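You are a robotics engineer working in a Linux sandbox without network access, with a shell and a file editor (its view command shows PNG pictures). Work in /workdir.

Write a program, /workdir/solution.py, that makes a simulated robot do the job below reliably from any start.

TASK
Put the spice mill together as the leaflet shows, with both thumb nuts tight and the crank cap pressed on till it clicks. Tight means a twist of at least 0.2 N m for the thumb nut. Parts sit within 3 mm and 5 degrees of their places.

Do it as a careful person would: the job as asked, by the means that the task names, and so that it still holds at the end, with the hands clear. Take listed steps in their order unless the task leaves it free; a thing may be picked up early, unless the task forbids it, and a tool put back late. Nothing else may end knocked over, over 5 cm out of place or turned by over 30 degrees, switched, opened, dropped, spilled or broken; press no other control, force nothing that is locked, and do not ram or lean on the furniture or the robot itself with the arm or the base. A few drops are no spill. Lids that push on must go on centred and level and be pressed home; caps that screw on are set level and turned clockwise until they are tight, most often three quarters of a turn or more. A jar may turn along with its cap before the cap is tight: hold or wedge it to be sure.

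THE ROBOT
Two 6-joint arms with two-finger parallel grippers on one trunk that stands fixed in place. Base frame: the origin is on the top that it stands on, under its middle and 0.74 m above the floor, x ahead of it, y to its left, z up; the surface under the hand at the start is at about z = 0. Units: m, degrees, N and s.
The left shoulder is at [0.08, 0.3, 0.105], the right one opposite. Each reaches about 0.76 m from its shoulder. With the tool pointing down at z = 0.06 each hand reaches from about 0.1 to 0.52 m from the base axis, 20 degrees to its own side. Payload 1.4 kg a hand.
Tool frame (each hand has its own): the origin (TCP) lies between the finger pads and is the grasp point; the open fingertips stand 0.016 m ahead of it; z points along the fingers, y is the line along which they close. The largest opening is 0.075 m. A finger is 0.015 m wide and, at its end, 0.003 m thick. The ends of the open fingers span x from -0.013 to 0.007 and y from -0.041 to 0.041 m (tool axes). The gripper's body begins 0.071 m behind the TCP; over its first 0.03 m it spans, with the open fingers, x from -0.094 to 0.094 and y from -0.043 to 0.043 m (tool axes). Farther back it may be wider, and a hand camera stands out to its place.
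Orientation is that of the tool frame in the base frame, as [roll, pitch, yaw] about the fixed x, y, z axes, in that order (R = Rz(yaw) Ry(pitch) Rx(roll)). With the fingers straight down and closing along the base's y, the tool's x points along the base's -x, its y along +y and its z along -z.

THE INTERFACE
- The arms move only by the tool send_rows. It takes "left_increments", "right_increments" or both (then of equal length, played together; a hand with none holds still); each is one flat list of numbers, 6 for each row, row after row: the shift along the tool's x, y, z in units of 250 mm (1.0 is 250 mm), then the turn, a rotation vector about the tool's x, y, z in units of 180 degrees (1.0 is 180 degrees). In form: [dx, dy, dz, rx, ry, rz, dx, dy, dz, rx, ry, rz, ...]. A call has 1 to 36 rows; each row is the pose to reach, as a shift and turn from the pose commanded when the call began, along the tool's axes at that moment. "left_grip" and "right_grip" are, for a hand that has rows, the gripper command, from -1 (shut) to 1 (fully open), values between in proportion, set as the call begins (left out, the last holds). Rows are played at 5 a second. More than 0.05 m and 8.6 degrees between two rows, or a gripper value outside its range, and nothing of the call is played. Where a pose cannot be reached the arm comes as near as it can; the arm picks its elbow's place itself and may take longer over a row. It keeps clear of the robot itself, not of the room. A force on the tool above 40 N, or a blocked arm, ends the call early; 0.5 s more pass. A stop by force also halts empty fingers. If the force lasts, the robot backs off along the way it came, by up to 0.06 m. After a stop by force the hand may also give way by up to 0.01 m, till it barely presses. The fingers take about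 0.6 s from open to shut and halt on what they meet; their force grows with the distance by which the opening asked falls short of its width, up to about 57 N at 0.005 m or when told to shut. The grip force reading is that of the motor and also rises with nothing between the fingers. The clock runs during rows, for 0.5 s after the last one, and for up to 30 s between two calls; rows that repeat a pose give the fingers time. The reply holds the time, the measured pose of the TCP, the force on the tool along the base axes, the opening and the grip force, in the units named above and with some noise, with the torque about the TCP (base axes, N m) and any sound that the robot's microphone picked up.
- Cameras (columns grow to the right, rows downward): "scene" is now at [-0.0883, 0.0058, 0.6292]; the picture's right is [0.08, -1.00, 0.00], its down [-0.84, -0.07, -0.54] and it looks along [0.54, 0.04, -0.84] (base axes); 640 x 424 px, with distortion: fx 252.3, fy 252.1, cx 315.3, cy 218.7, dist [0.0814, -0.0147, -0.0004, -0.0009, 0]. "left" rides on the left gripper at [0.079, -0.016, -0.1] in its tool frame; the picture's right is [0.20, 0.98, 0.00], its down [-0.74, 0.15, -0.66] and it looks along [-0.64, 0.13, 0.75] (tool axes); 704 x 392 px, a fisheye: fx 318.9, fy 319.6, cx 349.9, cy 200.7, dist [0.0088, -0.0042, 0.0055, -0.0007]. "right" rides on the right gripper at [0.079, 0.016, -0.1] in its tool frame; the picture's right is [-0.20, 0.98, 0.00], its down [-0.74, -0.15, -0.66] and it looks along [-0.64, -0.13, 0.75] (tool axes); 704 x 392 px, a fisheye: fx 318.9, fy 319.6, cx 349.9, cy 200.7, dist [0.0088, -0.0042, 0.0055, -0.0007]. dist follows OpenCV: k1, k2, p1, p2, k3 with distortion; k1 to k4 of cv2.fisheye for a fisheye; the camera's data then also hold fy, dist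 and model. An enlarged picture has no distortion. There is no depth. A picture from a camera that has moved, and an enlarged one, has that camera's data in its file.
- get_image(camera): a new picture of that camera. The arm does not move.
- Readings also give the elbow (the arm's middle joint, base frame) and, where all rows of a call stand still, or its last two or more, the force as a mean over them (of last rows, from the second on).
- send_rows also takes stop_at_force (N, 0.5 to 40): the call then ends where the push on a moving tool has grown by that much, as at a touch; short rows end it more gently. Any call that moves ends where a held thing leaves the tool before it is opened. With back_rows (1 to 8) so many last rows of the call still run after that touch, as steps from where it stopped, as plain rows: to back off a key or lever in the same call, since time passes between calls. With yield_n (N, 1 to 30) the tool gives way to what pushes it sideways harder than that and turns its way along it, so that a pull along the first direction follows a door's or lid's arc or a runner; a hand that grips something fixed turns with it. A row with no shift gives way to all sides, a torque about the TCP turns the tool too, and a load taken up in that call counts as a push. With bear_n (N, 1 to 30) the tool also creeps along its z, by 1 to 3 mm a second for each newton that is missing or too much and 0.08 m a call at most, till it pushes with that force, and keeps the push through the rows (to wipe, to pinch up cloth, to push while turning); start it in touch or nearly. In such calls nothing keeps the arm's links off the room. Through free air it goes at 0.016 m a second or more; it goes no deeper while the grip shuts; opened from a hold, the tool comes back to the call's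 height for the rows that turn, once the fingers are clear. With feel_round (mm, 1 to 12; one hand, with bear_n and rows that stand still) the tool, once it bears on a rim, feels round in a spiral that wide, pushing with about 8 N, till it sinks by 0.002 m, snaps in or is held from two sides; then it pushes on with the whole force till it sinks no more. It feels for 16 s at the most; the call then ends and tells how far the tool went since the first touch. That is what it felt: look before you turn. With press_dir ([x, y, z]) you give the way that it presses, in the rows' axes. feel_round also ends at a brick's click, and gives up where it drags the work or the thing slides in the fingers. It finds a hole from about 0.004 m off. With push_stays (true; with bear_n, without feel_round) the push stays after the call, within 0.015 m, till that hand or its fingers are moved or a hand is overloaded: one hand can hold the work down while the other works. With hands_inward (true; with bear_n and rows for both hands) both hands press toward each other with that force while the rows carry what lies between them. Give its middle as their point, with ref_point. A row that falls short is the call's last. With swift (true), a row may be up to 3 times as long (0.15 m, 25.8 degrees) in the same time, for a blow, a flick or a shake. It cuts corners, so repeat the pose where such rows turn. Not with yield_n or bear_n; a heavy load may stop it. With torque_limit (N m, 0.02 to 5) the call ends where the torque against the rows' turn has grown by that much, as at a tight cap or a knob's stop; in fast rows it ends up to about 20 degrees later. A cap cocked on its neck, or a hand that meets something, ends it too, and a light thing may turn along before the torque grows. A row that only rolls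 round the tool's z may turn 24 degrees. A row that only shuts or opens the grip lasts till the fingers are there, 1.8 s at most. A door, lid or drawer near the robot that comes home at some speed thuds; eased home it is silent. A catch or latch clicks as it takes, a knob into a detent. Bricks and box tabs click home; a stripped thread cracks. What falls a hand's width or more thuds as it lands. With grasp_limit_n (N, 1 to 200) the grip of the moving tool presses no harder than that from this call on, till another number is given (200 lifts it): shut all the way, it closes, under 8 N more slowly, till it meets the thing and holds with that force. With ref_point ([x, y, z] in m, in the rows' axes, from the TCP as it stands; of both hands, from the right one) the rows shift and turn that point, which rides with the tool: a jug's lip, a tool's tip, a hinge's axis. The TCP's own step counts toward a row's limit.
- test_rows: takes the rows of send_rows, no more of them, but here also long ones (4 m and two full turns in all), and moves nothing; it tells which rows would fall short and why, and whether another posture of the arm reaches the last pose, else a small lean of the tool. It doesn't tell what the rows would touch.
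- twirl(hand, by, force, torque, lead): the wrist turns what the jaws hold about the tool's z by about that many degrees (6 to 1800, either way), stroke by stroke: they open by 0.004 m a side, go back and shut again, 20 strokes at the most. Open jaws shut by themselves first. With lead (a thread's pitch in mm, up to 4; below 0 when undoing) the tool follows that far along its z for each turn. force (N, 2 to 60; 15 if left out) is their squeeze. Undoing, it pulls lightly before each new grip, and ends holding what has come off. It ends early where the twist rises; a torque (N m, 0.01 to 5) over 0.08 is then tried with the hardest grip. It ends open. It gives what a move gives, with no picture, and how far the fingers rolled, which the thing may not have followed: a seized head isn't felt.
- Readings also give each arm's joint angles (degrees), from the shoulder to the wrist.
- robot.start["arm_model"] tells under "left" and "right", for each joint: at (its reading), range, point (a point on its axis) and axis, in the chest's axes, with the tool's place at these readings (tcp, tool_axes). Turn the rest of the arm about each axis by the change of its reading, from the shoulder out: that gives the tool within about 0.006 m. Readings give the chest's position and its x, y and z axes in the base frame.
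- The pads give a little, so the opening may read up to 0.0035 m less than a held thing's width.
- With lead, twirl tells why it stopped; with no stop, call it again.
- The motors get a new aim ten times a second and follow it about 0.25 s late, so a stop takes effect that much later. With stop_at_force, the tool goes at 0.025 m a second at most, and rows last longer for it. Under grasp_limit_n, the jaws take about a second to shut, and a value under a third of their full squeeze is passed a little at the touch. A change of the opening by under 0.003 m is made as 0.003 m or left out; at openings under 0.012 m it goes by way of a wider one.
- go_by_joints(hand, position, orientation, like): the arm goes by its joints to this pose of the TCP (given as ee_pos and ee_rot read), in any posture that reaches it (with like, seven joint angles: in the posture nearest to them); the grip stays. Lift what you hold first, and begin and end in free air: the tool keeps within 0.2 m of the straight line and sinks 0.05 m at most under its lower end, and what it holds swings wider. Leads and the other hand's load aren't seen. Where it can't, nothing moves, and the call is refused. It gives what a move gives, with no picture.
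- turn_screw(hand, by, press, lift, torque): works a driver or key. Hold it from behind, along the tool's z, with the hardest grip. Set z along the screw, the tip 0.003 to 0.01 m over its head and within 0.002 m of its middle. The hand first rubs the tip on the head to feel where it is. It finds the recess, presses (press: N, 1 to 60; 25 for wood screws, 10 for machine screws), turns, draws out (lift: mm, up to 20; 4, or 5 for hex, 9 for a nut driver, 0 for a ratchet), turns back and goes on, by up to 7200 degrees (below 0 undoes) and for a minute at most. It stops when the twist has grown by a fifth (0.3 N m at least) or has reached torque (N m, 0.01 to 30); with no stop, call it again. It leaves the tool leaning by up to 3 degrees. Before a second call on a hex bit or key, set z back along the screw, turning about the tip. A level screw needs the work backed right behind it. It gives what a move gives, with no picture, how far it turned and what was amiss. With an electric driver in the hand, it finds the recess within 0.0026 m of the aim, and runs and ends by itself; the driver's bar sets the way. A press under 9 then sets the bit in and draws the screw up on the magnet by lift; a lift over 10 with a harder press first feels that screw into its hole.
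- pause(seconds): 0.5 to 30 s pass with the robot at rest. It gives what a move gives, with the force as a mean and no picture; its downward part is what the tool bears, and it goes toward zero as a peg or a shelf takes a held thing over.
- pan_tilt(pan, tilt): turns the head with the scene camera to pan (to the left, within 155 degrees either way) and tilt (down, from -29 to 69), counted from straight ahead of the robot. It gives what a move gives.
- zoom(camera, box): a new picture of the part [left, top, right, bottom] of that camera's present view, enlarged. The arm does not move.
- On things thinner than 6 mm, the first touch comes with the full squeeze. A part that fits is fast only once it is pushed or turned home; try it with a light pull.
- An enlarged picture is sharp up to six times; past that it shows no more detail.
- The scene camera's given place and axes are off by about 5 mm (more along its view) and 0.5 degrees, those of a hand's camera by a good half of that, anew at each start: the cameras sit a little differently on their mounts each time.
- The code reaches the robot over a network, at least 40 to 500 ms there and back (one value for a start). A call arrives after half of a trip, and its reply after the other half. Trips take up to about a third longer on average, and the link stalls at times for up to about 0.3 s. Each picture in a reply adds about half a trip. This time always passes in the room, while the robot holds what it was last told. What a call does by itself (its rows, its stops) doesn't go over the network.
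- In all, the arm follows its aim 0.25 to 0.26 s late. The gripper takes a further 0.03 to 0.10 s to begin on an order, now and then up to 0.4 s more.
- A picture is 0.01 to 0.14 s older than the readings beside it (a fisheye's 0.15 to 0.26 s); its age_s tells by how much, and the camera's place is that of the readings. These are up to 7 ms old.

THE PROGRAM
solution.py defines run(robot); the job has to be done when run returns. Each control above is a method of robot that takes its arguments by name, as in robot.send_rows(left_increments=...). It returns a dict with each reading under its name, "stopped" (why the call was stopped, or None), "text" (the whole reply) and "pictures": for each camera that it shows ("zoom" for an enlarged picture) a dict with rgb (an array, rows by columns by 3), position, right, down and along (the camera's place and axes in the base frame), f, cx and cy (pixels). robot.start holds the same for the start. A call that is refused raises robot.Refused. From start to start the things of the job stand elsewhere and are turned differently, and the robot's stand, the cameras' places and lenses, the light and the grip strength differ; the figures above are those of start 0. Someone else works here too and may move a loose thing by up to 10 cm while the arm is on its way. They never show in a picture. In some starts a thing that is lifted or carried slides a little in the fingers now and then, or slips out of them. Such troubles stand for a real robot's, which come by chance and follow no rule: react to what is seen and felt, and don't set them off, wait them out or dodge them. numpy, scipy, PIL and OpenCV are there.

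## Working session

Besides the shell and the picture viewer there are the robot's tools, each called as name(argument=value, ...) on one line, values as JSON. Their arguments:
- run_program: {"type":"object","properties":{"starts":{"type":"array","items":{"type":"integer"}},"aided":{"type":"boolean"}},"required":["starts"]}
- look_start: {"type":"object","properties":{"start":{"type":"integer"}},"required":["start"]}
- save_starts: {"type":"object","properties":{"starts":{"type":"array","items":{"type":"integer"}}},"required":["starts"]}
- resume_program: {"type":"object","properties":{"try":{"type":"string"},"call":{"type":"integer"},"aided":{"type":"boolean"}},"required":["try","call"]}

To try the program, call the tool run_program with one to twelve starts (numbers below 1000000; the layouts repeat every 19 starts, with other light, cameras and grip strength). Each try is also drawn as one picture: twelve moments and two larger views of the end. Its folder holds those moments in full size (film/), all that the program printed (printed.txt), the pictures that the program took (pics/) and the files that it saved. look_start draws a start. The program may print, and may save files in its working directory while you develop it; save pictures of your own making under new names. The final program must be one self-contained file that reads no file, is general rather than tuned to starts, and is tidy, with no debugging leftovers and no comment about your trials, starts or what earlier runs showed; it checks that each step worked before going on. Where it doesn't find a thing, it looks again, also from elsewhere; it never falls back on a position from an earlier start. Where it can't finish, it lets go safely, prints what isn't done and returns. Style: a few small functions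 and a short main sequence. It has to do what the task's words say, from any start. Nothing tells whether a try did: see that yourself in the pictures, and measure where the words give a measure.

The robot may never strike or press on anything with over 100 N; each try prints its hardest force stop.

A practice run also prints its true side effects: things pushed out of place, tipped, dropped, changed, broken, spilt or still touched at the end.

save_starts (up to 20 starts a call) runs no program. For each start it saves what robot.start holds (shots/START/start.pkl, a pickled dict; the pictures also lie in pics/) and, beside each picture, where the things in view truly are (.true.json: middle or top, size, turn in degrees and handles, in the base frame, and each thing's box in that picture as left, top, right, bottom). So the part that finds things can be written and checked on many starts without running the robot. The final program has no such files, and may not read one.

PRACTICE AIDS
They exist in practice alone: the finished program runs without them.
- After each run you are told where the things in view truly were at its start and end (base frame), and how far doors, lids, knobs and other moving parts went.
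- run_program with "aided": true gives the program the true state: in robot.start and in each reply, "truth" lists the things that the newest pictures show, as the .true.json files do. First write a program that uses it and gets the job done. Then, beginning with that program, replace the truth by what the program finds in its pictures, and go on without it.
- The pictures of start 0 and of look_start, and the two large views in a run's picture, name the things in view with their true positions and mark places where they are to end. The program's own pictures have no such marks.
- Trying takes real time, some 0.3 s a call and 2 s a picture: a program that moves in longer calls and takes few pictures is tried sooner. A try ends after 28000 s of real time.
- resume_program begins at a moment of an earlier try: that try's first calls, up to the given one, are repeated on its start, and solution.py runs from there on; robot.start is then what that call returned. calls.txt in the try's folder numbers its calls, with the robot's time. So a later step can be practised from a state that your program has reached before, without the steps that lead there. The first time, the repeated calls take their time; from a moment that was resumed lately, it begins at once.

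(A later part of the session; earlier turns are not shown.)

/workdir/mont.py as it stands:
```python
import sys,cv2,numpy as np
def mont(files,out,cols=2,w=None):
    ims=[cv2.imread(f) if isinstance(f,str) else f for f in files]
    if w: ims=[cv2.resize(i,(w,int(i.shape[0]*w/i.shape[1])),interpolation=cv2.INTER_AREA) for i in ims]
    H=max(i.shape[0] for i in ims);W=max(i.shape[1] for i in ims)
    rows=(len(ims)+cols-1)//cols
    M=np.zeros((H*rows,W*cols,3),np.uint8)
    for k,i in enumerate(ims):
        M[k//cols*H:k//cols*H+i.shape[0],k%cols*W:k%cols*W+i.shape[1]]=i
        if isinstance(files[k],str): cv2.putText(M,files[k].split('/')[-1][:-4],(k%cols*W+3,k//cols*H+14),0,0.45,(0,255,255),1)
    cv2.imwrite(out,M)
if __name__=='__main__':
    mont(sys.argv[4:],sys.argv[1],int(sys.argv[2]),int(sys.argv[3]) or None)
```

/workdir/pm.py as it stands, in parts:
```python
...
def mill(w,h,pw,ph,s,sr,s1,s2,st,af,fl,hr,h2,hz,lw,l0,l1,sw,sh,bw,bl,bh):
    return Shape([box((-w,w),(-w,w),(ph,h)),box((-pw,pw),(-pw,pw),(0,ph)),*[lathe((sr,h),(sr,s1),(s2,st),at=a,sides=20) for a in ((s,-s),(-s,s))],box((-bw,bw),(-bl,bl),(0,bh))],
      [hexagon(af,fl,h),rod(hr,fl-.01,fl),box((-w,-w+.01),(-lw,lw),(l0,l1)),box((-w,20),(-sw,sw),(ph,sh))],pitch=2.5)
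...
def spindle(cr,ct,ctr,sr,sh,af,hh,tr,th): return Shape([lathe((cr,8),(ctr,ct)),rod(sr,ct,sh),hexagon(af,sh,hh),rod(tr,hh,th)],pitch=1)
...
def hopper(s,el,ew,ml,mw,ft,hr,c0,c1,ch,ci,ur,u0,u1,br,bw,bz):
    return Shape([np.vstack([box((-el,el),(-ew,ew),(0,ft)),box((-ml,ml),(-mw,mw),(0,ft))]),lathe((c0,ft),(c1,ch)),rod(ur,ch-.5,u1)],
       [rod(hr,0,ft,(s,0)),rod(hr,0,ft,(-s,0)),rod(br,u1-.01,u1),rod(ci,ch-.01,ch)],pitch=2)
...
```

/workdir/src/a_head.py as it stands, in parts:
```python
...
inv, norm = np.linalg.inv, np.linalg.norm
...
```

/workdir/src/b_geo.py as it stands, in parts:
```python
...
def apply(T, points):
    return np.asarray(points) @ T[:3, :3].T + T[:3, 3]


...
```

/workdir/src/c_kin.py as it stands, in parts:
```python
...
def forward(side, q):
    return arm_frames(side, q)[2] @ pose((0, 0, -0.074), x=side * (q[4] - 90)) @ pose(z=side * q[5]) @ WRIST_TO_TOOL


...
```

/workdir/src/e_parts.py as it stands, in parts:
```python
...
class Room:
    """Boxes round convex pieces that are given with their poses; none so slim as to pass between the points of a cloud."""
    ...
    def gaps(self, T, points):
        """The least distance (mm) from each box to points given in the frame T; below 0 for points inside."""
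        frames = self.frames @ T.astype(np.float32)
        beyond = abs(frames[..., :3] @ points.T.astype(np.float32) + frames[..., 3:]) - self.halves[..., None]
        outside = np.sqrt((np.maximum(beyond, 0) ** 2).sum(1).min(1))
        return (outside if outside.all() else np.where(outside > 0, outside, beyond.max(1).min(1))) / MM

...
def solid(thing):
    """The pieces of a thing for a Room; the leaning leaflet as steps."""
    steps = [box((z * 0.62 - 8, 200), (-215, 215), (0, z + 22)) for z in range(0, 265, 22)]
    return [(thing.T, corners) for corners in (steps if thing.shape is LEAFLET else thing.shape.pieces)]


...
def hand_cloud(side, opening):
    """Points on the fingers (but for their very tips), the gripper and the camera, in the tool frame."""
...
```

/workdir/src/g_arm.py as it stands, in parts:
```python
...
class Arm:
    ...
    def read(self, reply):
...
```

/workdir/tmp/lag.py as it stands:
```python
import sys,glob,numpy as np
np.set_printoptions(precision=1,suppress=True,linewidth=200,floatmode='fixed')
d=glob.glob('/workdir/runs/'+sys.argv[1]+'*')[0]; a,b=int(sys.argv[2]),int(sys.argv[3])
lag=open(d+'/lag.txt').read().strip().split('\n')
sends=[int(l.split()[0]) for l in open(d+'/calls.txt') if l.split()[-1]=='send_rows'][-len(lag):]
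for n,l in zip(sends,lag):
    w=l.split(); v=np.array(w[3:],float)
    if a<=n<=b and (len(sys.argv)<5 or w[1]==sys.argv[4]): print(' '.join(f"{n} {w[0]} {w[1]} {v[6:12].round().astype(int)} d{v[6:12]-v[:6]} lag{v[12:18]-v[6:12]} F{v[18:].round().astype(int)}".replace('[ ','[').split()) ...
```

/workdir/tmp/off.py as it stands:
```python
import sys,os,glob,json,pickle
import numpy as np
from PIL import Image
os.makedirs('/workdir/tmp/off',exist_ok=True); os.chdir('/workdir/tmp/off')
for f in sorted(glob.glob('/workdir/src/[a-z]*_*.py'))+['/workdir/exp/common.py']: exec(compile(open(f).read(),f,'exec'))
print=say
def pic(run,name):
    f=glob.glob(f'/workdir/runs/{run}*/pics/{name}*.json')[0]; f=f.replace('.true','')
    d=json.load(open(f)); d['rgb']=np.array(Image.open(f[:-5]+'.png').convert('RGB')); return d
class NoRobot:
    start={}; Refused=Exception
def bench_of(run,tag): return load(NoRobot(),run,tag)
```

run_program(starts=[46,47,48,49,50,51,52,53,54,56,57,58], aided=true)

```text
start 46: the program ran to its end; ended at 1437 s after 886 calls; force stops 0; side effects: none; picture: runs/064_start46/film.png
truly, at the start (base frame, m): mill drawer middle [0.184, 0.11, 0.02], turned -54.0 degrees; ring burr middle [0.431, 0.322, 0.013], turned 168.0 degrees; burr spindle middle [0.298, 0.265, 0.063], turned -101.0 degrees; brass hopper middle [0.428, -0.26, 0.032], turned -120.0 degrees; mill crank middle [0.171, -0.165, 0.016], turned 54.0 degrees; thumb nut middle [0.314, -0.523, 0.009], turned 171.0 degrees; thumb nut middle [0.291, -0.266, 0.009], turned -116.0 degrees; crank cap middle [0.443, -0.088, 0.009], turned -58.0 degrees; spindle block middle [0.298, 0.265, 0.008], turned -101.0 degrees; leaflet middle [0.611, 0.21, 0.133], turned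 -88.0 degrees; wooden key middle [0.315, 0.711, 0.006], turned -87.0 degrees
truly, at the end (base frame, m): mill drawer middle [0.29, -0.071, 0.029], turned -90.0 degrees; ring burr middle [0.325, -0.069, 0.073], turned 150.0 degrees; burr spindle middle [0.324, -0.07, 0.107], turned -148.0 degrees; brass hopper middle [0.324, -0.07, 0.106], turned -45.0 degrees; mill crank middle [0.325, -0.106, 0.157], turned -89.0 degrees; thumb nut middle [0.376, -0.121, 0.086], turned -148.0 degrees; thumb nut middle [0.274, -0.019, 0.086], turned 7.0 degrees; crank cap middle [0.324, -0.07, 0.162], turned 2.0 degrees; spindle block middle [0.297, 0.265, 0.008], turned -101.0 degrees
82 the right arm was stopped (stopped in row 9 (right hand): the held thing left the tool; th 
[]

start 47: the program ran to its end; ended at 1516 s after 797 calls; force stops 0; side effects: none; picture: runs/064_start47/film.png
truly, at the start (base frame, m): mill drawer middle [0.146, 0.148, 0.02], turned 152.0 degrees; ring burr middle [0.25, 0.506, 0.013], turned -67.0 degrees; burr spindle middle [0.354, 0.456, 0.063], turned -109.0 degrees; brass hopper middle [0.391, -0.121, 0.032], turned 126.0 degrees; mill crank middle [0.12, -0.155, 0.016], turned -70.0 degrees; thumb nut middle [0.269, 0.043, 0.009], turned 103.0 degrees; thumb nut middle [0.467, 0.076, 0.009], turned 146.0 degrees; crank cap middle [0.328, 0.364, 0.009], turned 15.0 degrees; leaflet middle [0.573, 0.367, 0.133], turned -94.0 degrees; spindle block middle [0.354, 0.456, 0.008], turned -109.0 degrees
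truly, at the end (base frame, m): mill drawer middle [0.288, 0.18, 0.029], turned -89.0 degrees; ring burr middle [0.325, 0.18, 0.073], turned -90.0 degrees; burr spindle middle [0.324, 0.18, 0.107], turned -149.0 degrees; brass hopper middle [0.324, 0.18, 0.106], turned 135.0 degrees; mill crank middle [0.325, 0.144, 0.157], turned -90.0 degrees; thumb nut middle [0.274, 0.231, 0.086], turned -167.0 degrees; thumb nut middle [0.376, 0.129, 0.086], turned 170.0 degrees; crank cap middle [0.324, 0.18, 0.162], turned -58.0 degrees; leaflet middle [0.573, 0.367, 0.133], turned -94.0 degrees
52 the drawer is not where it was 
684 the left arm was stopped (stopped in row 5 (left hand): the held thing left the tool; the  
[]

start 48: the program ran to its end; ended at 1652 s after 835 calls; force stops 0; side effects: none; picture: runs/064_start48/film.png
truly, at the start (base frame, m): mill drawer middle [0.199, 0.334, 0.02], turned 164.0 degrees; ring burr middle [0.392, 0.195, 0.013], turned 88.0 degrees; burr spindle middle [0.222, 0.183, 0.063], turned -101.0 degrees; brass hopper middle [0.325, -0.164, 0.032], turned 97.0 degrees; mill crank middle [0.421, -0.029, 0.016], turned 20.0 degrees; thumb nut middle [0.04, -0.129, 0.009], turned 129.0 degrees; thumb nut middle [0.317, 0.153, 0.009], turned 171.0 degrees; crank cap middle [0.161, -0.024, 0.009], turned -63.0 degrees; leaflet middle [0.549, 0.296, 0.133], turned -86.0 degrees; spindle block middle [0.222, 0.183, 0.008], turned -101.0 degrees
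truly, at the end (base frame, m): mill drawer middle [0.24, 0.03, 0.029], turned -90.0 degrees; ring burr middle [0.275, 0.03, 0.073], turned 30.0 degrees; burr spindle middle [0.274, 0.03, 0.107], turned -148.0 degrees; brass hopper middle [0.274, 0.03, 0.106], turned 135.0 degrees; mill crank middle [0.276, -0.007, 0.157], turned -88.0 degrees; thumb nut middle [0.224, 0.081, 0.086], turned -49.0 degrees; thumb nut middle [0.326, -0.021, 0.086], turned 128.0 degrees; crank cap middle [0.274, 0.029, 0.163], turned 59.0 degrees; leaflet middle [0.549, 0.296, 0.133], turned -86.0 degrees; spindle block middle [0.222, 0.184, 0.008], turned -101.0 degrees
251 the right arm was stopped (stopped in row 8 (right hand): the held thing left the tool; th 
[]

start 49: the program ran to its end; ended at 2317 s after 1308 calls; force stops 0; side effects: none; picture: runs/064_start49/film.png
truly, at the start (base frame, m): mill drawer middle [0.288, 0.325, 0.02], turned -160.0 degrees; ring burr middle [0.386, 0.376, 0.013], turned -60.0 degrees; burr spindle middle [0.323, 0.166, 0.063], turned -74.0 degrees; brass hopper middle [0.34, -0.263, 0.032], turned -87.0 degrees; mill crank middle [0.453, -0.108, 0.016], turned 116.0 degrees; thumb nut middle [0.145, -0.227, 0.009], turned -128.0 degrees; thumb nut middle [0.172, 0.004, 0.009], turned -141.0 degrees; crank cap middle [0.272, -0.162, 0.009], turned 39.0 degrees; leaflet middle [0.548, 0.289, 0.133], turned -94.0 degrees; spindle block middle [0.323, 0.166, 0.008], turned -74.0 degrees
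truly, at the end (base frame, m): mill drawer middle [0.29, -0.019, 0.029], turned -90.0 degrees; ring burr middle [0.325, -0.019, 0.073], turned 90.0 degrees; burr spindle middle [0.325, -0.02, 0.107], turned -89.0 degrees; brass hopper middle [0.324, -0.02, 0.106], turned -46.0 degrees; mill crank middle [0.325, -0.056, 0.157], turned -89.0 degrees; thumb nut middle [0.376, -0.071, 0.086], turned 83.0 degrees; thumb nut middle [0.274, 0.031, 0.086], turned 74.0 degrees; crank cap middle [0.325, -0.02, 0.162], turned 52.0 degrees; leaflet middle [0.548, 0.289, 0.133], turned -94.0 degrees; spindle block middle [0.323, 0.166, 0.008], turned -74.0 degrees
80 the left arm was stopped (stopped in row 9 (left hand): the held thing left the tool; the  
132 the drawer is not in the fingers 
171 the drawer is not in the fingers 
193 the left arm was stopped (stopped in row 12 (left hand): the held thing left the tool; the 
275 the left arm was stopped (stopped in row 8 (left hand): the held thing left the tool; the  
1002 the thumb nut does not go in 
[]

start 50: the program ran to its end; ended at 1473 s after 932 calls; force stops 0; side effects: none; picture: runs/064_start50/film.png
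truly, at the start (base frame, m): mill drawer middle [0.2, 0.208, 0.02], turned -77.0 degrees; ring burr middle [0.391, 0.167, 0.013], turned 148.0 degrees; burr spindle middle [0.416, 0.271, 0.063], turned -96.0 degrees; brass hopper middle [0.562, -0.129, 0.032], turned -56.0 degrees; mill crank middle [0.272, -0.254, 0.016], turned 52.0 degrees; thumb nut middle [0.183, -0.07, 0.009], turned -55.0 degrees; thumb nut middle [0.451, -0.155, 0.009], turned -180.0 degrees; crank cap middle [0.341, -0.152, 0.009], turned 99.0 degrees; spindle block middle [0.416, 0.271, 0.008], turned -96.0 degrees; leaflet middle [0.586, 0.295, 0.133], turned -93.0 degrees
truly, at the end (base frame, m): mill drawer middle [0.29, -0.02, 0.029], turned -90.0 degrees; ring burr middle [0.325, -0.019, 0.073], turned 90.0 degrees; burr spindle middle [0.325, -0.021, 0.107], turned -151.0 degrees; brass hopper middle [0.325, -0.021, 0.106], turned -45.0 degrees; mill crank middle [0.325, -0.058, 0.157], turned -91.0 degrees; thumb nut middle [0.274, 0.031, 0.086], turned -17.0 degrees; thumb nut middle [0.376, -0.071, 0.086], turned 80.0 degrees; crank cap middle [0.325, -0.022, 0.163], turned 74.0 degrees; spindle block middle [0.415, 0.271, 0.008], turned -96.0 degrees; leaflet middle [0.586, 0.295, 0.133], turned -93.0 degrees
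56 the thumb nut is not where it was 
[]

start 51: the program ran to its end; ended at 1509 s after 908 calls; force stops 0; side effects: none; picture: runs/064_start51/film.png
truly, at the start (base frame, m): mill drawer middle [0.21, 0.156, 0.02], turned 157.0 degrees; ring burr middle [0.314, 0.148, 0.013], turned -114.0 degrees; burr spindle middle [0.426, 0.208, 0.063], turned -59.0 degrees; brass hopper middle [0.516, -0.315, 0.032], turned -117.0 degrees; mill crank middle [0.338, -0.304, 0.016], turned 160.0 degrees; thumb nut middle [0.129, -0.044, 0.009], turned 159.0 degrees; thumb nut middle [0.389, -0.232, 0.009], turned 159.0 degrees; crank cap middle [0.354, 0.222, 0.009], turned 44.0 degrees; spindle block middle [0.426, 0.208, 0.008], turned -59.0 degrees; leaflet middle [0.617, 0.177, 0.133], turned -92.0 degrees
truly, at the end (base frame, m): mill drawer middle [0.29, -0.019, 0.029], turned -90.0 degrees; ring burr middle [0.325, -0.019, 0.073], turned -150.0 degrees; burr spindle middle [0.324, -0.02, 0.107], turned -89.0 degrees; brass hopper middle [0.324, -0.019, 0.106], turned -46.0 degrees; mill crank middle [0.325, -0.056, 0.157], turned -89.0 degrees; thumb nut middle [0.274, 0.031, 0.086], turned 174.0 degrees; thumb nut middle [0.376, -0.071, 0.086], turned 56.0 degrees; crank cap middle [0.324, -0.02, 0.162], turned 11.0 degrees
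[]

start 52: the program ran to its end; ended at 2073 s after 1310 calls; force stops 0; side effects: none; picture: runs/064_start52/film.png
truly, at the start (base frame, m): mill drawer middle [0.126, -0.058, 0.02], turned -30.0 degrees; ring burr middle [0.24, 0.163, 0.013], turned 7.0 degrees; burr spindle middle [0.38, 0.096, 0.063], turned -124.0 degrees; brass hopper middle [0.495, -0.263, 0.032], turned -109.0 degrees; mill crank middle [0.26, -0.382, 0.016], turned 83.0 degrees; thumb nut middle [0.464, -0.113, 0.009], turned 151.0 degrees; thumb nut middle [0.314, -0.471, 0.009], turned 89.0 degrees; crank cap middle [0.291, 0.179, 0.009], turned -86.0 degrees; spindle block middle [0.38, 0.096, 0.008], turned -124.0 degrees; leaflet middle [0.605, 0.186, 0.133], turned -91.0 degrees; wooden key middle [0.315, 0.711, 0.006], turned -87.0 degrees
truly, at the end (base frame, m): mill drawer middle [0.29, -0.07, 0.029], turned -90.0 degrees; ring burr middle [0.324, -0.07, 0.073], turned -30.0 degrees; burr spindle middle [0.324, -0.07, 0.107], turned -92.0 degrees; brass hopper middle [0.324, -0.07, 0.106], turned -45.0 degrees; mill crank middle [0.323, -0.107, 0.157], turned -92.0 degrees; thumb nut middle [0.274, -0.019, 0.086], turned -49.0 degrees; thumb nut middle [0.376, -0.121, 0.086], turned 127.0 degrees; crank cap middle [0.324, -0.071, 0.163], turned -101.0 degrees
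237 the left arm was stopped (stopped in row 4 (left hand): the held thing left the tool; the  
270 the spindle sits askew in the fingers 
593 the right arm is held up 
[]

start 53: the program ran to its end; ended at 1284 s after 868 calls; force stops 0; side effects: none; picture: runs/064_start53/film.png
truly, at the start (base frame, m): mill drawer middle [0.173, 0.141, 0.02], turned 9.0 degrees; ring burr middle [0.173, -0.045, 0.013], turned 109.0 degrees; burr spindle middle [0.304, 0.264, 0.063], turned -118.0 degrees; brass hopper middle [0.504, -0.332, 0.032], turned -55.0 degrees; mill crank middle [0.288, -0.394, 0.016], turned -95.0 degrees; thumb nut middle [0.441, -0.153, 0.009], turned 111.0 degrees; thumb nut middle [0.322, 0.083, 0.009], turned 169.0 degrees; crank cap middle [0.227, 0.04, 0.009], turned 77.0 degrees; spindle block middle [0.304, 0.264, 0.008], turned -118.0 degrees; leaflet middle [0.602, 0.211, 0.133], turned -94.0 degrees; wooden key middle [0.315, 0.711, 0.006], turned -87.0 degrees
truly, at the end (base frame, m): mill drawer middle [0.29, -0.07, 0.029], turned -90.0 degrees; ring burr middle [0.324, -0.07, 0.073], turned 90.0 degrees; burr spindle middle [0.324, -0.07, 0.107], turned -152.0 degrees; brass hopper middle [0.324, -0.07, 0.106], turned -45.0 degrees; mill crank middle [0.323, -0.107, 0.157], turned -91.0 degrees; thumb nut middle [0.274, -0.019, 0.086], turned -140.0 degrees; thumb nut middle [0.376, -0.121, 0.086], turned 0.0 degrees; crank cap middle [0.324, -0.071, 0.162], turned 76.0 degrees; spindle block middle [0.302, 0.264, 0.008], turned -118.0 degrees; leaflet middle [0.602, 0.211, 0.133], turned -94.0 degrees
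508 the thumb nut is not on its seat 
[]

start 54: the program ran to its end; ended at 1607 s after 912 calls; force stops 0; side effects: none; picture: runs/064_start54/film.png
truly, at the start (base frame, m): mill drawer middle [0.256, 0.276, 0.02], turned 70.0 degrees; ring burr middle [0.171, -0.093, 0.013], turned 98.0 degrees; burr spindle middle [0.408, 0.189, 0.063], turned -101.0 degrees; brass hopper middle [0.434, -0.046, 0.032], turned -94.0 degrees; mill crank middle [0.261, -0.184, 0.016], turned 168.0 degrees; thumb nut middle [0.181, -0.399, 0.009], turned 149.0 degrees; thumb nut middle [0.266, -0.365, 0.009], turned -100.0 degrees; crank cap middle [0.415, -0.266, 0.009], turned -17.0 degrees; spindle block middle [0.408, 0.189, 0.008], turned -101.0 degrees; leaflet middle [0.607, 0.207, 0.133], turned -96.0 degrees; wooden key middle [0.315, 0.711, 0.006], turned -87.0 degrees
truly, at the end (base frame, m): mill drawer middle [0.29, -0.071, 0.029], turned -90.0 degrees; ring burr middle [0.325, -0.069, 0.073], turned 150.0 degrees; burr spindle middle [0.324, -0.07, 0.107], turned -148.0 degrees; brass hopper middle [0.324, -0.07, 0.106], turned -45.0 degrees; mill crank middle [0.325, -0.107, 0.157], turned -88.0 degrees; thumb nut middle [0.274, -0.019, 0.086], turned -96.0 degrees; thumb nut middle [0.376, -0.121, 0.086], turned -59.0 degrees; crank cap middle [0.324, -0.071, 0.163], turned 16.0 degrees
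60 the left arm was stopped (stopped in row 9 (left hand): the held thing left the tool; the  
315 the right arm was stopped (stopped in row 8 (right hand): the held thing left the tool; th 
380 the left arm was stopped (stopped in row 6 (left hand): the held thing left the tool; the  
[]

start 56: the program ran to its end; ended at 1263 s after 740 calls; force stops 0; side effects: none; picture: runs/064_start56/film.png
truly, at the start (base frame, m): mill drawer middle [0.26, 0.234, 0.02], turned -92.0 degrees; ring burr middle [0.471, 0.164, 0.013], turned -175.0 degrees; burr spindle middle [0.472, 0.269, 0.063], turned -123.0 degrees; brass hopper middle [0.436, -0.17, 0.032], turned -156.0 degrees; mill crank middle [0.224, -0.214, 0.016], turned -151.0 degrees; thumb nut middle [0.188, -0.103, 0.009], turned 175.0 degrees; thumb nut middle [0.334, -0.296, 0.009], turned -64.0 degrees; crank cap middle [0.292, 0.116, 0.009], turned -115.0 degrees; spindle block middle [0.472, 0.269, 0.008], turned -123.0 degrees; leaflet middle [0.629, 0.18, 0.133], turned -90.0 degrees
truly, at the end (base frame, m): mill drawer middle [0.29, -0.02, 0.029], turned -90.0 degrees; ring burr middle [0.325, -0.019, 0.073], turned 150.0 degrees; burr spindle middle [0.324, -0.02, 0.107], turned -152.0 degrees; brass hopper middle [0.324, -0.02, 0.106], turned 135.0 degrees; mill crank middle [0.324, -0.057, 0.157], turned -91.0 degrees; thumb nut middle [0.274, 0.031, 0.086], turned 43.0 degrees; thumb nut middle [0.376, -0.071, 0.086], turned -61.0 degrees; crank cap middle [0.324, -0.02, 0.162], turned -91.0 degrees
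[]

start 57: the program ran to its end; ended at 1390 s after 756 calls; force stops 0; side effects: none; picture: runs/064_start57/film.png
truly, at the start (base frame, m): mill drawer middle [0.131, 0.158, 0.02], turned -140.0 degrees; ring burr middle [0.183, 0.41, 0.013], turned 13.0 degrees; burr spindle middle [0.38, 0.508, 0.063], turned -83.0 degrees; brass hopper middle [0.539, -0.054, 0.032], turned 16.0 degrees; mill crank middle [0.138, 0.031, 0.016], turned -44.0 degrees; thumb nut middle [0.251, 0.034, 0.009], turned -29.0 degrees; thumb nut middle [0.133, -0.16, 0.009], turned -130.0 degrees; crank cap middle [0.415, 0.32, 0.009], turned -14.0 degrees; leaflet middle [0.581, 0.453, 0.133], turned -103.0 degrees; spindle block middle [0.38, 0.508, 0.008], turned -83.0 degrees
truly, at the end (base frame, m): mill drawer middle [0.29, 0.179, 0.029], turned -90.0 degrees; ring burr middle [0.325, 0.181, 0.073], turned 30.0 degrees; burr spindle middle [0.324, 0.18, 0.107], turned -150.0 degrees; brass hopper middle [0.324, 0.18, 0.106], turned 135.0 degrees; mill crank middle [0.325, 0.143, 0.157], turned -90.0 degrees; thumb nut middle [0.274, 0.231, 0.086], turned 68.0 degrees; thumb nut middle [0.376, 0.129, 0.086], turned -141.0 degrees; crank cap middle [0.324, 0.179, 0.162], turned -45.0 degrees
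226 the hopper is not where it was 
[]

start 58: the program ran to its end; ended at 1307 s after 818 calls; force stops 0; side effects: none; picture: runs/064_start58/film.png
truly, at the start (base frame, m): mill drawer middle [0.176, -0.065, 0.02], turned -177.0 degrees; ring burr middle [0.395, 0.071, 0.013], turned -12.0 degrees; burr spindle middle [0.254, 0.168, 0.063], turned -123.0 degrees; brass hopper middle [0.548, -0.31, 0.032], turned 50.0 degrees; mill crank middle [0.327, -0.386, 0.016], turned -93.0 degrees; thumb nut middle [0.464, 0.012, 0.009], turned 167.0 degrees; thumb nut middle [0.36, -0.204, 0.009], turned 98.0 degrees; crank cap middle [0.119, 0.124, 0.009], turned -164.0 degrees; spindle block middle [0.254, 0.168, 0.008], turned -123.0 degrees; leaflet middle [0.623, 0.175, 0.133], turned -90.0 degrees; wooden key middle [0.315, 0.711, 0.006], turned -87.0 degrees
truly, at the end (base frame, m): mill drawer middle [0.29, -0.07, 0.029], turned -90.0 degrees; ring burr middle [0.325, -0.07, 0.073], turned -30.0 degrees; burr spindle middle [0.324, -0.071, 0.107], turned -151.0 degrees; brass hopper middle [0.324, -0.07, 0.106], turned 135.0 degrees; mill crank middle [0.324, -0.107, 0.157], turned -91.0 degrees; thumb nut middle [0.376, -0.121, 0.086], turned -134.0 degrees; thumb nut middle [0.274, -0.019, 0.086], turned 35.0 degrees; crank cap middle [0.324, -0.071, 0.163], turned 151.0 degrees
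[]
```

```bash
cd /workdir; cp -r src old/src_064; f() { grep -v "^  check\|BIAS\|share.*merit\|of patch\|^  patch" | sed 's/  */ /g; s/\[ /[/g; s/ \]/]/g' | cut -c1-${1:-120}; }; echo 47; grep -B8 -A1 "confirm drawer" runs/064_start47/log.txt | f; echo; grep -h "confirm drawer" runs/06[04]*/log.txt | awk '{printf "%s ", $0}' | sed 's/confirm drawer True//g; s/  */ /g' | grep -o "\[ *[-0-9.]*" | tr -d '[ ' | tr '\n' ' '; echo; echo 49; sed -n '/^   STOP 80/,/CHECKPOINT 0/p' runs/064_start49/log.txt | f | grep -v "far\|near\|align\|sight\|advance" | head -70
```

```text
47
 sight 0.79 [0.94 1.73 -1.52 -0.35 -0.28 -0.05] #42
 poke -60 [-60.59 3.04 -2.87 -0.05 -0.05 -0.03] [1.2 6.1 1.2]
 poke -40 [-45.44 4.72 3.12 0.99 0.66 0.54] [-2.6 -3.2 0.]
 poke -20 [-23.64 5.9 5.72 1.49 0.59 0.33] [-3.5 -5.1 -0.5]
 poke 0 [-1.3 5.01 5.31 1.23 -0.03 0.3] [-3.3 -5.5 -1.2]
 poke [16.99 12.77 10.95 3.58 -3.51 -1.06] [-6.7 -0.2 -2.1]
 sight 0.76 [3.28 0.8 -3.1 -0.5 -0.31 -0.32] #43
 spot drawer 0.93 [-0.18 -0.46 -0.5 -0.01 -0.3 2.09] #44
 confirm drawer True [-0.18 -0.46 -0.5 -0.01 -0.3 2.09]

0.93 0. 0.89 -0.7 0.07 -0.66 0.18 1.5 -0. -0.18 0.72 -0.17 -0.71 -0.48 -0.46 -0.28 -0.19 -0.24 -0.37 -0.05 
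49
 STOP 80 stopped in row 9 (left hand): the held thing left the tool; the commanded pose is now the measured one
 NOTE 80 send_rows heard: thud {'heard': 'thud'}
Mishap: the left arm was stopped (stopped in row 9 (left hand): the held thing left the tool; the commanded pose is now 
 inspect drawer 0.82 1 [155.53 -88.48 20.69] #35
plan drawer 9.7 right28 0 90
 spot drawer 0.77 [0.13 -3.35 -0.18 0.54 -0.39 0.49] #36
 spot drawer 0.71 [0.46 1.58 0.45 0.1 0.13 -0.49] #37
 at [0.77 0.36 1.06 0.13 0.1 -0.55] [-1.4 -0.8 1.6]
 twisted 0.74 0.77 0.04 0.050502236247075415
 hold drawer 27.3 49.7N 0.74 [2.25 0.16 -0.15 -0.05 0.01 -0.42] [0.37 -43.22 10.6] #38
 hold drawer 27.1 50.7N 0.69 [0.53 0.22 2.6 0.92 0.68 -0.52] [0.62 -43.16 12.51] #40
Mishap: the drawer is not in the fingers.
 inspect drawer 0.53 2 [207.75 -20.5 22.22] #47
 mill patch 395
 inspect drawer 0.45 15 [209.92 -31.3 74.68] #48
 inspect drawer 0.62 7 [220.61 -22.46 26.93] #49
plan drawer -7.8 right57 8 180
relay 9.4 left drawer 57 0 [0.16 -0.04] 90
 spot drawer 0.59 [-0.35 2.28 -0.81 1.51 1.04 0.5] #50
 spot drawer 0.56 [-0.59 -0.59 -0.78 0.2 -0. 0.11] #51
 at [0.08 1.32 -0.51 0.25 0.49 -0.2] [-0.8 -1.2 2.1]
 hold drawer 56.9 49.1N 0.58 [-3.84 -0.08 0.15 0.76 -0.56 0.18] [-49.85 -0. 5.4] #52
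 hold drawer 56.7 48.0N 0.50 [2.63 0.95 -4.67 1.09 9.02 0.57] [-45.76 0.28 8.47] #53
plan drawer 9.4 left28 0 -90
 spot drawer 0.54 [-1.95 14.15 0.7 -0.45 0.69 -0.28] #54
 spot drawer 0.49 [0.76 -1.47 0.84 -0.28 -0.19 0.02] #55
 at [-0.33 0.6 -0.26 0.14 0.07 -0.02] [0.6 -0.2 2.7]
Mishap: the drawer is not in the fingers.
 inspect drawer 0.72 1 [139.47 32.65 18.83] #57
plan drawer 7.0 left28 8 -90
 spot drawer 0.79 [2.61 -1.74 -2.05 -1.35 0.15 -0.13] #58
 spot drawer 0.77 [0.38 0.26 -0.62 -0.15 0.12 0.18] #59
 at [-0.69 -0.83 0.78 -0.3 0.2 -0.05] [2.2 -0.3 1.9]
 hold drawer 27.3 49.1N 0.80 [-1.33 -0.02 0.37 -0.05 -0.08 0.21] [-3.8 43.39 11.07] #60
 STOP 193 stopped in row 12 (left hand): the held thing left the tool; the commanded pose is now the measured one
Mishap: the left arm was stopped (stopped in row 12 (left hand): the held thing left the tool; the commanded pose is now
 inspect drawer 0.66 2 [167.33 -16.14 19.66] #64
plan drawer 6.2 right28 24 90
 spot drawer 0.73 [2.1 2.24 0.21 0.09 0.25 0.17] #65
 spot drawer 0.73 [-0.85 -0.96 0.05 -0.08 0. 0.13] #66
 at [1.35 -0.54 -0.48 0.23 -0.58 0.04] [1.4 -0.5 3.1]
 hold drawer 27.1 49.8N 0.75 [1.51 0.27 -2.07 0.02 0.44 -0.07] [2.25 -43.16 11.16] #67
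route margin -3.750469207763672
 hold drawer 27.1 50.0N 0.75 [0.23 0.08 -0.35 -0.11 0.02 -0.06] [2.44 -43.06 10.89] #69
 hold drawer 27.1 49.8N 0.76 [0.05 -0. -0.07 -0.01 0.04 -0.07] [2.44 -43.06 10.83] #74
reach 8.0 1 0 180
 poke -60 [-59.61 2.13 1.28 0.52 -0.16 0.26] [-0.9 -0.4 2.5]
 poke -40 [-40.95 -0.11 0.31 0.22 -0.03 -0.01] [-2. -4.2 -1.]
 poke -20 [-18.88 1.98 0.69 0.39 -0.17 -0.] [-2.3 -4. -1.8]
 poke 0 [-5.15 0.72 1.07 0.13 0.48 0.56] [-5.5 -4.3 0.2]
 poke [-3.67 0.49 1.9 0.03 0.25 0.44] [-7.2 -1.7 -0.7]
 spot drawer 0.86 [-0.17 1.16 -1.33 -0.49 -0.51 0.34] #78
 confirm drawer True [-0.17 1.16 -1.33 -0.49 -0.51 0.34]
CHECKPOINT 0 266 t 612.6
```

```bash
cd /workdir && f() { grep -v "^  check\|BIAS\|share.*merit\|of patch\|^  patch" | sed 's/  */ /g; s/\[ /[/g; s/ \]/]/g' | cut -c1-${1:-120}; }; grep -h "^  poke \[" runs/05[69]*/log.txt runs/06[014]*/log.txt | sed 's/  */ /g; s/\[ /[/g' | awk '{printf "%s %s %s | ", $2,$3,$4}'; echo; echo 49; grep -B75 "Mishap: the thumb nut does not go in" runs/064_start49/log.txt | f | grep -v "sight" | head -32; echo 53;  grep -B14 "Mishap: the thumb nut is not on its seat" runs/064_start53/log.txt | f; echo 52; grep -B8 "Mishap: the spindle sits\|Mishap: the right arm is held" runs/064_start52/log.txt | f
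```

```text
[-3.24 -1.94 0.57 | [3.52 -1.85 1.87 | [-5.56 0.68 1.67 | [0.99 1.66 0.66 | [-4.58 -0.3 2.12 | [-4.25 -1.06 -0.41 | [-4.66 -2.53 1.87 | [16.3 10.46 11.81 | [-4.98 -2.69 1.78 | [-3.67 0.5 2.38 | [-2.62 -2.1 1.97 | [-5.04 -1.4 0.85 | [15.92 8.93 11.99 | [-4.18 0.22 2.04 | [2.94 4.58 4.04 | [-2.18 -2.75 1.61 | [4.24 0.32 1.9 | [-4.59 -2.48 0.7 | [-7.59 1.43 0.98 | [-2.35 1.07 2.62 | [-3.53 -2.2 -0.15 | [1.62 -3.05 1.12 | [16.72 10.18 12.43 | [-4.44 -1.37 1.11 | [-2.13 0.23 2.73 | [-3.44 -2.02 0.83 | [-3.6 -1.38 3.88 | [16.99 12.77 10.95 | [-0.93 0.11 0.99 | [-3.67 0.49 1.9 | [-6.89 -1.97 1.53 | [-7.02 -1.85 0.48 | [-4.38 -3.37 2.45 | [-4.84 1.46 3.45 | [-5.91 -0.96 2.48 | [-4.96 -1.34 1.45 | [18.28 5.28 14.73 | [-6.07 -1.04 1.6 | 
49
 align [-0.45 -3.21 0.28 1.08 -1.14 -0.59]
 align [-1.64 -2.73 -1.31 1.04 -0.65 0.66]
 align [-1.03 -2.81 -1.27 0.9 -0.82 1.44]
 align [-1.97 -2.76 -1.7 0.92 -0.6 1.26]
 dip (0, 0.9) [0.92 -0.28 0.28 -1.8 0.57 -5.08] [-3.2 -6.2 2.1]
 dip shake [0.83 -0.43 1.34 -1.77 0.52 -5.19] [-1.6 -3. 0.4]
 hold thumb nut 25.4 49.7N 0.76 [0.19 0.03 -0.23 -0.34 0.11 -0.22] [2.38 0.53 11.33] #161
 align [-3.79 -2.96 0.16 1.88 -0.61 5.17]
 align [-1.65 -2.27 -0.02 -0.27 -0.38 0.75]
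 align [-1.48 -2.97 -0.19 -0.38 -0.53 0.24]
 align [-0.93 -3.01 -0.25 -0.49 -0.67 0.68]
 dip (0, -0.9) [0.23 0.11 0.53 -0.17 0.64 -1.33] [-3.3 -5.8 3.1]
 dip shake [-0.32 0.21 1.53 -0.1 0.67 -1.39] [1.1 0.3 2.2]
 hold thumb nut 25.4 50.4N 0.72 [0.64 0.06 -0.79 -0.72 0.52 -0.21] [3.12 0.73 10.52] #166
 align [0.24 -2.71 -1.77 0.61 -0.66 1.42]
 align [-2.03 -2.82 -1.91 1.18 -0.45 -0.94]
 align [-0.94 -3.05 -0.36 1.19 -0.77 0.95]
 align [-1.42 -2.74 -0.24 1.22 -0.4 4.21]
 dip (2.2, 0) [0.5 -0.22 1.32 -0.77 0.09 0.07] [-3.9 -5.5 3.]
 dip shake [0.49 -0.24 2.47 -0.67 0.11 -0.01] [0. 1.4 2.8]
 hold thumb nut 25.4 49.8N 0.69 [0.99 0.21 -1.29 -0.66 0.79 -0.39] [4.26 1.03 9.17] #171
 align [-5.29 2.93 -1.45 1.69 -0.04 -0.17]
 align [-2.27 -0.62 -1.57 -0.02 -0.01 -2.36]
 align [-0.35 -4.22 0.51 -0.82 -0.69 -0.14]
 align [-2.58 -4.63 -0.66 -0.84 0.39 1.23]
 dip (-2.2, 0) [1.38 2.86 -1.66 0.07 0.13 -0.27] [-2.4 -4.4 2.2]
 dip shake [1.23 3.09 -0.68 0.21 0.09 -0.34] [-0.4 1.6 1.3]
 hold thumb nut 25.4 50.1N 0.69 [0.64 0.15 -0.89 -0.47 0.95 -0.26] [5.05 1.24 8.2] #176
 align [-0.58 -5.4 -2.24 0.19 0.59 0.26]
 align [-2.17 -5.52 -0.57 -0.12 0.18 0.36]
 align [-0.39 -5.04 0.36 -0.64 0.17 1.55]
 align [-0.53 -5.09 -0.1 -0.53 -0.05 0.25]
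53
 ribs 0.78 [-1.28 -3.53 3.36] 25.0 ribs 0.79 [-1.55 -2.74 2.52] 25.0 turned 7.1 1.0
 ribs 0.75 [-0.73 -1.89 3.46] 25.3 ribs 0.79 [-1.43 -2.76 2.03] 25.3 turned -7.1 0.99
 ribs 0.78 [-0.59 -2.01 3.08] 25.3 ribs 0.77 [-1.09 -2.65 1.91] 25.3 turned -7.1 0.99
 ribs 0.77 [-1.04 -3.36 2.34] 25.3 ribs 0.79 [-1.44 -2.74 1.63] 25.3 turned -7.4 0.99
 ribs 0.80 [-1.83 -2.33 1.89] 24.3 ribs 0.80 [-1.64 -2.19 1.46] 24.3 turned 7.3 0.99
 ribs 0.76 [-1.5 -2.79 2.32] 25.3 ribs 0.79 [-1.59 -2.67 1.09] 25.3 turned -6.5 0.99
 ribs 0.78 [-1.79 -3.25 1.25] 25.3 ribs 0.77 [-1.73 -2.57 0.48] 25.3 turned -7.0 1.0
 ribs 0.80 [-1.21 -1.6 1.64] 24.6 ribs 0.78 [-1.82 -2.2 0.79] 24.6 turned 7.5 0.99
 ribs 0.77 [-1.65 -3.82 0.83] 25.3 ribs 0.75 [-1.58 -2.87 0.69] 25.6 turned -0.5 1.0
 ribs 0.79 [-2.32 -2.47 0.84] 25.3 turned 0.0 0.99
 sight 0.87 [1.37 0.87 -0.68 0.38 -0.19 -0.27] #92
 spot thumb nut 0.66 [-0.47 -1.21 3.18 -0.56 -1.54 0.09] #93
 confirm thumb nut True [-0.47 -1.21 3.18 -0.56 -1.54 0.09]
Mishap: the thumb nut is not on its seat.
52
 inspect spindle 0.67 99 [457.75 43.29 11.45] #71
turn spindle (1, 0, 0.078) 3.5 left tilts 35 40 lean 99 94 [0.42 0.08] [0.34 0.35]
 spot spindle 0.58 [1.85 -0.31 -2.76 -0.41 -0.46 -0.09] #72
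 far [0.41 0.22 -4.34 -0.32 -0.19 -0.07]
 spot spindle 0.58 [0.85 -0.62 -0.77 -0.01 0.03 -0.11] #73
 near [-1.31 -1.36 -4.68 0.09 0.55 -0.1]
 at [-2.32 -0.84 -0.42 0.3 0.34 0.41] [-4. 3. 0.2]
 hold spindle 10.8 51.1N 0.36 [-0.13 0.33 1.25 0.5 -0.03 0.49] [13.87 0.31 1.67] #74
Mishap: the spindle sits askew in the fingers.
--
 spot thumb nut 0.84 [0.1 -0.58 2.72 0.7 0.43 0.01] #153
 sight 0.97 [2.91 0.37 0.23 0.03 -0.13 -0.04] #154
 sight 0.81 [0.91 -0.11 1.64 0.33 -0.67 -0.32] #155
 ribs 0.86 [-0.56 -0.9 7.25] 25.3 ribs 0.87 [0.92 -0.27 7.2] 25.3 turned -7.2 0.86
 ribs 0.89 [-1.24 -0.57 6.34] 25.3 ribs 0.88 [0.51 0.14 6.71] 25.3 turned -6.6 0.87
 ribs 0.88 [-0.82 -1.7 6.13] 24.4 ribs 0.89 [0.77 -0.53 6.12] 24.4 turned -7.2 0.93
 ribs 0.86 [-0.36 -0.84 5.53] 24.6 ribs 0.88 [0.63 -0.23 5.61] 24.6 turned -7.3 0.85
 ribs 0.86 [-1.17 -0.11 5.17] 25.3 ribs 0.88 [0.49 -0.1 5.41] 25.3 turned -7.3 0.76
Mishap: the right arm is held up.
```

```bash
cd /workdir && f() { grep -v "^  check\|BIAS\|share.*merit\|of patch\|^  patch" | sed 's/  */ /g; s/\[ /[/g; s/ \]/]/g' | cut -c1-${1:-120}; }; for r in runs/05[69]*/log.txt runs/06[014]*/log.txt; do echo "$(echo $r | sed 's/.*start//; s/.log.txt//') $(grep -B7 "^  poke \[" $r | grep "^reach" | tail -1 | cut -c7-) $(grep "^  poke \[" $r | sed 's/  */ /g; s/\[ /[/g' | awk '{print $2,$3,$4}')"; done | sort -k3,5 | awk '{printf "%s ; ", $0}'; echo; grep -B140 "Mishap: the thumb nut does not go in" runs/064_start49/log.txt | f | grep -A22 "^plan" | head -24; python3 tmp/lag.py 064_start49 905 925
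```

```text
28   ; 36   ; 25 9.0 0 0 195 [-3.24 -1.94 0.57 ; 27 9.1 0 0 195 [-5.56 0.68 1.67 ; 30 9.1 0 0 195 [-4.58 -0.3 2.12 ; 31 9.0 0 0 195 [-4.25 -1.06 -0.41 ; 32 9.0 0 0 195 [-4.66 -2.53 1.87 ; 33 9.0 0 0 195 [-4.98 -2.69 1.78 ; 34 9.1 0 0 195 [-3.67 0.5 2.38 ; 35 9.1 0 0 195 [-2.62 -2.1 1.97 ; 37 9.0 0 0 195 [-5.04 -1.4 0.85 ; 39 9.1 0 0 195 [-4.18 0.22 2.04 ; 41 9.0 0 0 195 [-4.44 -1.37 1.11 ; 41 9.0 0 0 195 [-4.59 -2.48 0.7 ; 42 9.1 0 0 195 [-7.59 1.43 0.98 ; 43 9.0 0 0 195 [-2.13 0.23 2.73 ; 43 9.0 0 0 195 [-2.35 1.07 2.62 ; 44 9.0 0 0 195 [-3.44 -2.02 0.83 ; 44 9.0 0 0 195 [-3.53 -2.2 -0.15 ; 46 9.1 0 0 195 [-3.6 -1.38 3.88 ; 50 9.0 0 0 195 [-6.89 -1.97 1.53 ; 51 9.0 0 0 195 [-7.02 -1.85 0.48 ; 52 9.0 0 0 195 [-4.38 -3.37 2.45 ; 53 9.1 0 0 195 [-4.84 1.46 3.45 ; 54 9.1 0 0 195 [-5.91 -0.96 2.48 ; 56 9.0 0 0 195 [-4.96 -1.34 1.45 ; 58 9.1 0 0 195 [-6.07 -1.04 1.6 ; 26 7.9 0 8 75 [3.52 -1.85 1.87 ; 45 7.9 0 8 75 [1.62 -3.05 1.12 ; 49 8.0 1 0 180 [-3.67 0.49 1.9 ; 28 7.0 1 24 60 [16.3 10.46 11.81 ; 28 7.0 1 24 60 [16.72 10.18 12.43 ; 28 7.0 1 24 60 [2.94 4.58 4.04 ; 47 6.3 1 24 60 [16.99 12.77 10.95 ; 36 5.6 1 32 30 [-2.18 -2.75 1.61 ; 38 5.9 1 32 45 [15.92 8.93 11.99 ; 57 5.9 1 32 45 [18.28 5.28 14.73 ; 29 8.3 1 8 75 [0.99 1.66 0.66 ; 40 7.4 1 8 75 [4.24 0.32 1.9 ; 48 8.3 1 8 75 [-0.93 0.11 0.99 ; 
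plan thumb nut 5.7 right26 0 90
 spot thumb nut 0.79 [1.83 -0.83 5.82 0.69 0.63 -1.07] #138
 far [4.23 -2.28 8.45 0.71 -0.19 -1.55]
 spot thumb nut 0.82 [-0.82 1.62 0.95 0.4 0.4 -0.08] #139
 near [-2.04 0.89 2.88 0.61 0.27 0.54]
 at [0.52 -0.07 -0.07 -0.3 -0.31 0.42] [0.1 0.9 2.2]
 hold thumb nut 25.4 49.7N 0.84 [2.72 0.14 1.4 -0.19 0.24 -0.03] [1.38 0.18 12.57] #140
 hold thumb nut 25.4 50.4N 0.81 [0.32 0.02 -0.42 -0.32 0.13 -0.07] [1.73 0.27 12.14] #141
 sight 0.99 [-0.2 -1.41 -1.41 -0.41 -0.5 -0.16] #142
 align [0.79 0.36 -4. 1.8 -0.51 0.1]
 sight 0.99 [-1.67 -1.07 -1.84 -0.42 -0.37 -0.02] #143
 align [-0.07 -3.02 1.09 0.17 -0.15 -1.12]
 sight 0.99 [-1.34 -1.47 -1.93 -0.46 -0.36 -0.09] #144
 align [-1.84 -2.83 0.13 0.28 0.32 -1.14]
 sight 0.99 [-1.29 -1.35 -2. -0.43 -0.29 -0.15] #145
 align [-1.2 -2.83 -1.24 -0.02 0.39 0.98]
 dip (0, 0) [0.65 -0.5 -0.32 -1.38 0.2 1.22] [-2.7 -6.7 1.8]
 dip shake [0.57 -0.23 0.71 -1.21 0.16 1.15] [-0.2 -1.1 0.5]
 hold thumb nut 25.4 49.7N 0.78 [0.13 -0.02 -0.21 -0.44 0.12 -0.16] [1.88 0.34 11.93] #146
 sight 0.99 [-1.63 -1.5 -2.74 -0.61 -0.33 -0.18] #147
 align [-1.25 -2.69 -2.45 1.08 -0.07 -1.1]
 sight 0.98 [-0.7 -1.54 -1.58 -0.44 -0.38 -0.16] #148
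 align [-1.11 -3.3 -0.62 1.21 -0.23 -0.79]
906 follow -1 [64 26 74 72 87 -67] d[-0.1 -0.6 1.0 -1.2 0.0 -0.7] lag[-0.4 -2.3 1.0 -0.5 -0.4 -0.8] F[3 7 1]
907 settle -1 [64 26 74 72 88 -67] d[0.1 0.1 0.0 0.5 0.1 0.0] lag[-0.1 -0.6 -0.2 2.6 2.8 0.1] F[-1 0 -2]
908 settle -1 [64 26 74 72 88 -64] d[0.0 0.0 0.0 -0.8 0.5 3.4] lag[-0.1 -0.4 -0.3 1.1 2.7 1.4] F[0 1 -2]
909 settle -1 [64 26 74 72 88 -65] d[0.0 0.0 0.0 0.4 -0.2 -1.5] lag[-0.1 -0.4 -0.4 3.0 0.9 -0.8] F[-1 2 -1]
910 settle -1 [64 26 74 72 88 -66] d[0.0 0.0 0.0 0.3 -0.1 -1.3] lag[-0.0 -0.4 -0.4 3.2 0.8 -0.5] F[-2 1 -4]
911 settle -1 [64 26 73 71 88 -63] d[0.1 0.0 -0.1 -0.8 0.6 3.8] lag[-0.2 -0.4 -0.3 1.5 2.5 1.2] F[0 0 -2]
912 settle -1 [64 26 73 72 87 -65] d[0.0 0.0 0.0 0.9 -1.2 -2.5] lag[-0.0 -0.5 -0.2 3.1 -0.4 -0.6] F[0 0 -1]
914 follow -1 [64 26 73 73 87 -67] d[-0.1 -0.1 0.0 0.4 0.0 -1.8] lag[-0.7 -2.2 0.9 3.3 0.8 -0.7] F[1 6 0]
915 settle -1 [64 26 73 72 88 -65] d[0.1 0.1 0.0 -0.6 0.4 2.2] lag[-0.2 -0.5 -0.3 1.3 3.0 1.2] F[0 1 -1]
916 settle -1 [64 26 73 72 88 -66] d[0.0 0.0 0.0 0.4 0.0 -1.2] lag[-0.1 -0.4 -0.3 3.4 3.1 -0.8] F[-2 0 -2]
917 settle -1 [64 26 73 72 88 -64] d[0.0 0.0 0.0 -0.5 0.3 1.9] lag[-0.1 -0.5 -0.2 1.3 3.2 1.4] F[0 2 -1]
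918 settle -1 [64 26 73 73 88 -67] d[0.1 0.0 0.0 0.8 -0.3 -3.4] lag[-0.2 -0.4 -0.3 3.5 1.3 -0.7] F[-2 1 -3]
919 settle -1 [64 26 73 72 88 -65] d[0.1 0.0 -0.1 -0.6 0.5 2.4] lag[-0.1 -0.5 -0.0 1.3 3.2 1.2] F[1 1 -1]
920 settle -1 [64 26 73 73 87 -66] d[-0.4 -0.1 0.1 0.4 -1.1 -1.4] lag[-0.9 -0.3 -0.3 3.6 -0.6 -0.4] F[-1 1 -3]
922 follow -1 [64 26 73 73 87 -67] d[0.0 0.0 -0.1 0.0 0.1 -0.2] lag[-0.5 -2.2 1.0 2.0 3.0 -0.8] F[1 7 1]
923 settle -1 [64 26 73 72 88 -64] d[0.1 0.1 0.1 -0.7 0.5 3.0] lag[-0.3 1.5 -0.5 1.7 3.5 1.0] F[-4 -2 -1]
924 settle -1 [64 26 73 73 87 -67] d[0.1 0.0 -0.1 0.8 -0.2 -3.3] lag[-0.3 -0.4 -0.1 3.7 1.4 -0.9] F[0 0 -2]
925 settle -1 [64 26 73 72 88 -65] d[0.0 0.0 0.0 -0.5 0.4 2.3] lag[-0.2 -0.4 -0.2 1.5 3.3 1.2] F[0 1 -1]
```

```bash
cd /workdir && ls runs/064_start49/film/; sed -n '905,906p;1002p' runs/064_start49/calls.txt; cat > tmp/b3.py <<'E'
exec(open('/workdir/tmp/off.py').read())
b=bench_of('064_start49','4'); arm=b.arms[1]
q=np.array([64,26,73.5,72.3,87.6,-65.5])+arm.usual_offset+0
T=forward(-1,q); print(inv(b.mill.T)@T, arm.usual_offset)
for t in (b.spindle,b.hopper,b.nuts[0]):
    R=Room(solid(t)); print(t.name,R.gaps(T,hand_cloud(-1,25)))
print(apply(inv(T)@b.spindle.T,(0,0,.11))*1000, apply(inv(T)@b.hopper.T,(0,0,.048))*1000)
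E
python3 tmp/b3.py; rm -f tmp/a.png; python3 mont.py tmp/a.png 3 500 runs/064_start49/d143* runs/064_start49/d146*  runs/064_start49/film/08*; grep -n "def fingers" -A22 src/d_shape.py
```

```text
00_0s.png
01_86s.png
02_206s.png
03_430s.png
04_601s.png
05_791s.png
06_1062s.png
07_1497s.png
08_1748s.png
09_2080s.png
10_2241s.png
11_2317s.png
905 1617.0 s zoom
906 1619.5 s send_rows
1002 1756.4 s send_rows
[[ 0.66 -0.75  0.   -0.05]
 [-0.75 -0.66  0.09  0.06]
 [-0.06 -0.06 -1.    0.11]
 [ 0.    0.    0.    1.  ]] [-0.53  0.18  0.65  2.76  0.39 -1.83]
spindle [76.36 57.74 50.08 39.28 30.08]
hopper [30.68 32.73 55.28]
thumb nut [ 98.23 113.14]
[ 70.57  -5.32 -51.54] [ 74.22  -2.17 -11.38]
96:def fingers(opening):
97-    """Both fingers in the tool frame, from cuts given as z, back, front, thickness and the pad's set-back."""
98-    cuts = [(15.5, -5.6, 6.5, 2.8, 0), (-11.1, -28.9, 6.7, 7.4, 0.7), (-30, -44.9, 7.6, 14.2, 2.5), (-58, -75, 12, 25, 2.5)]
99-    rings = [np.array([(back, set_back, z), (front, 0, z), (front, thick, z)]) + (0, opening / 2, 0)
100-             for z, back, front, thick, set_back in cuts]
101-    return Shape([np.vstack(pair) * (MM, side * MM, MM) for side in (1, -1) for pair in zip(rings, rings[1:])], creases=False)
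102-
103-
104-@functools.cache
105-def palm(side, opening):
106-    """The gripper's body, the slider that one finger carries, and the roots of the fingers."""
107-    half = opening / 2
108-    return Shape([box((-95, 4), (-50, 50), (-100, -71)), box((0, 23), side * np.array([half - 40, half + 20]), (-90, -71)),
109-                  *[box((-75, 12), way * np.array([half + 2.5, half + 25]), (-78, -58)) for way in (1, -1)]], pitch=50)
110-
111-
```

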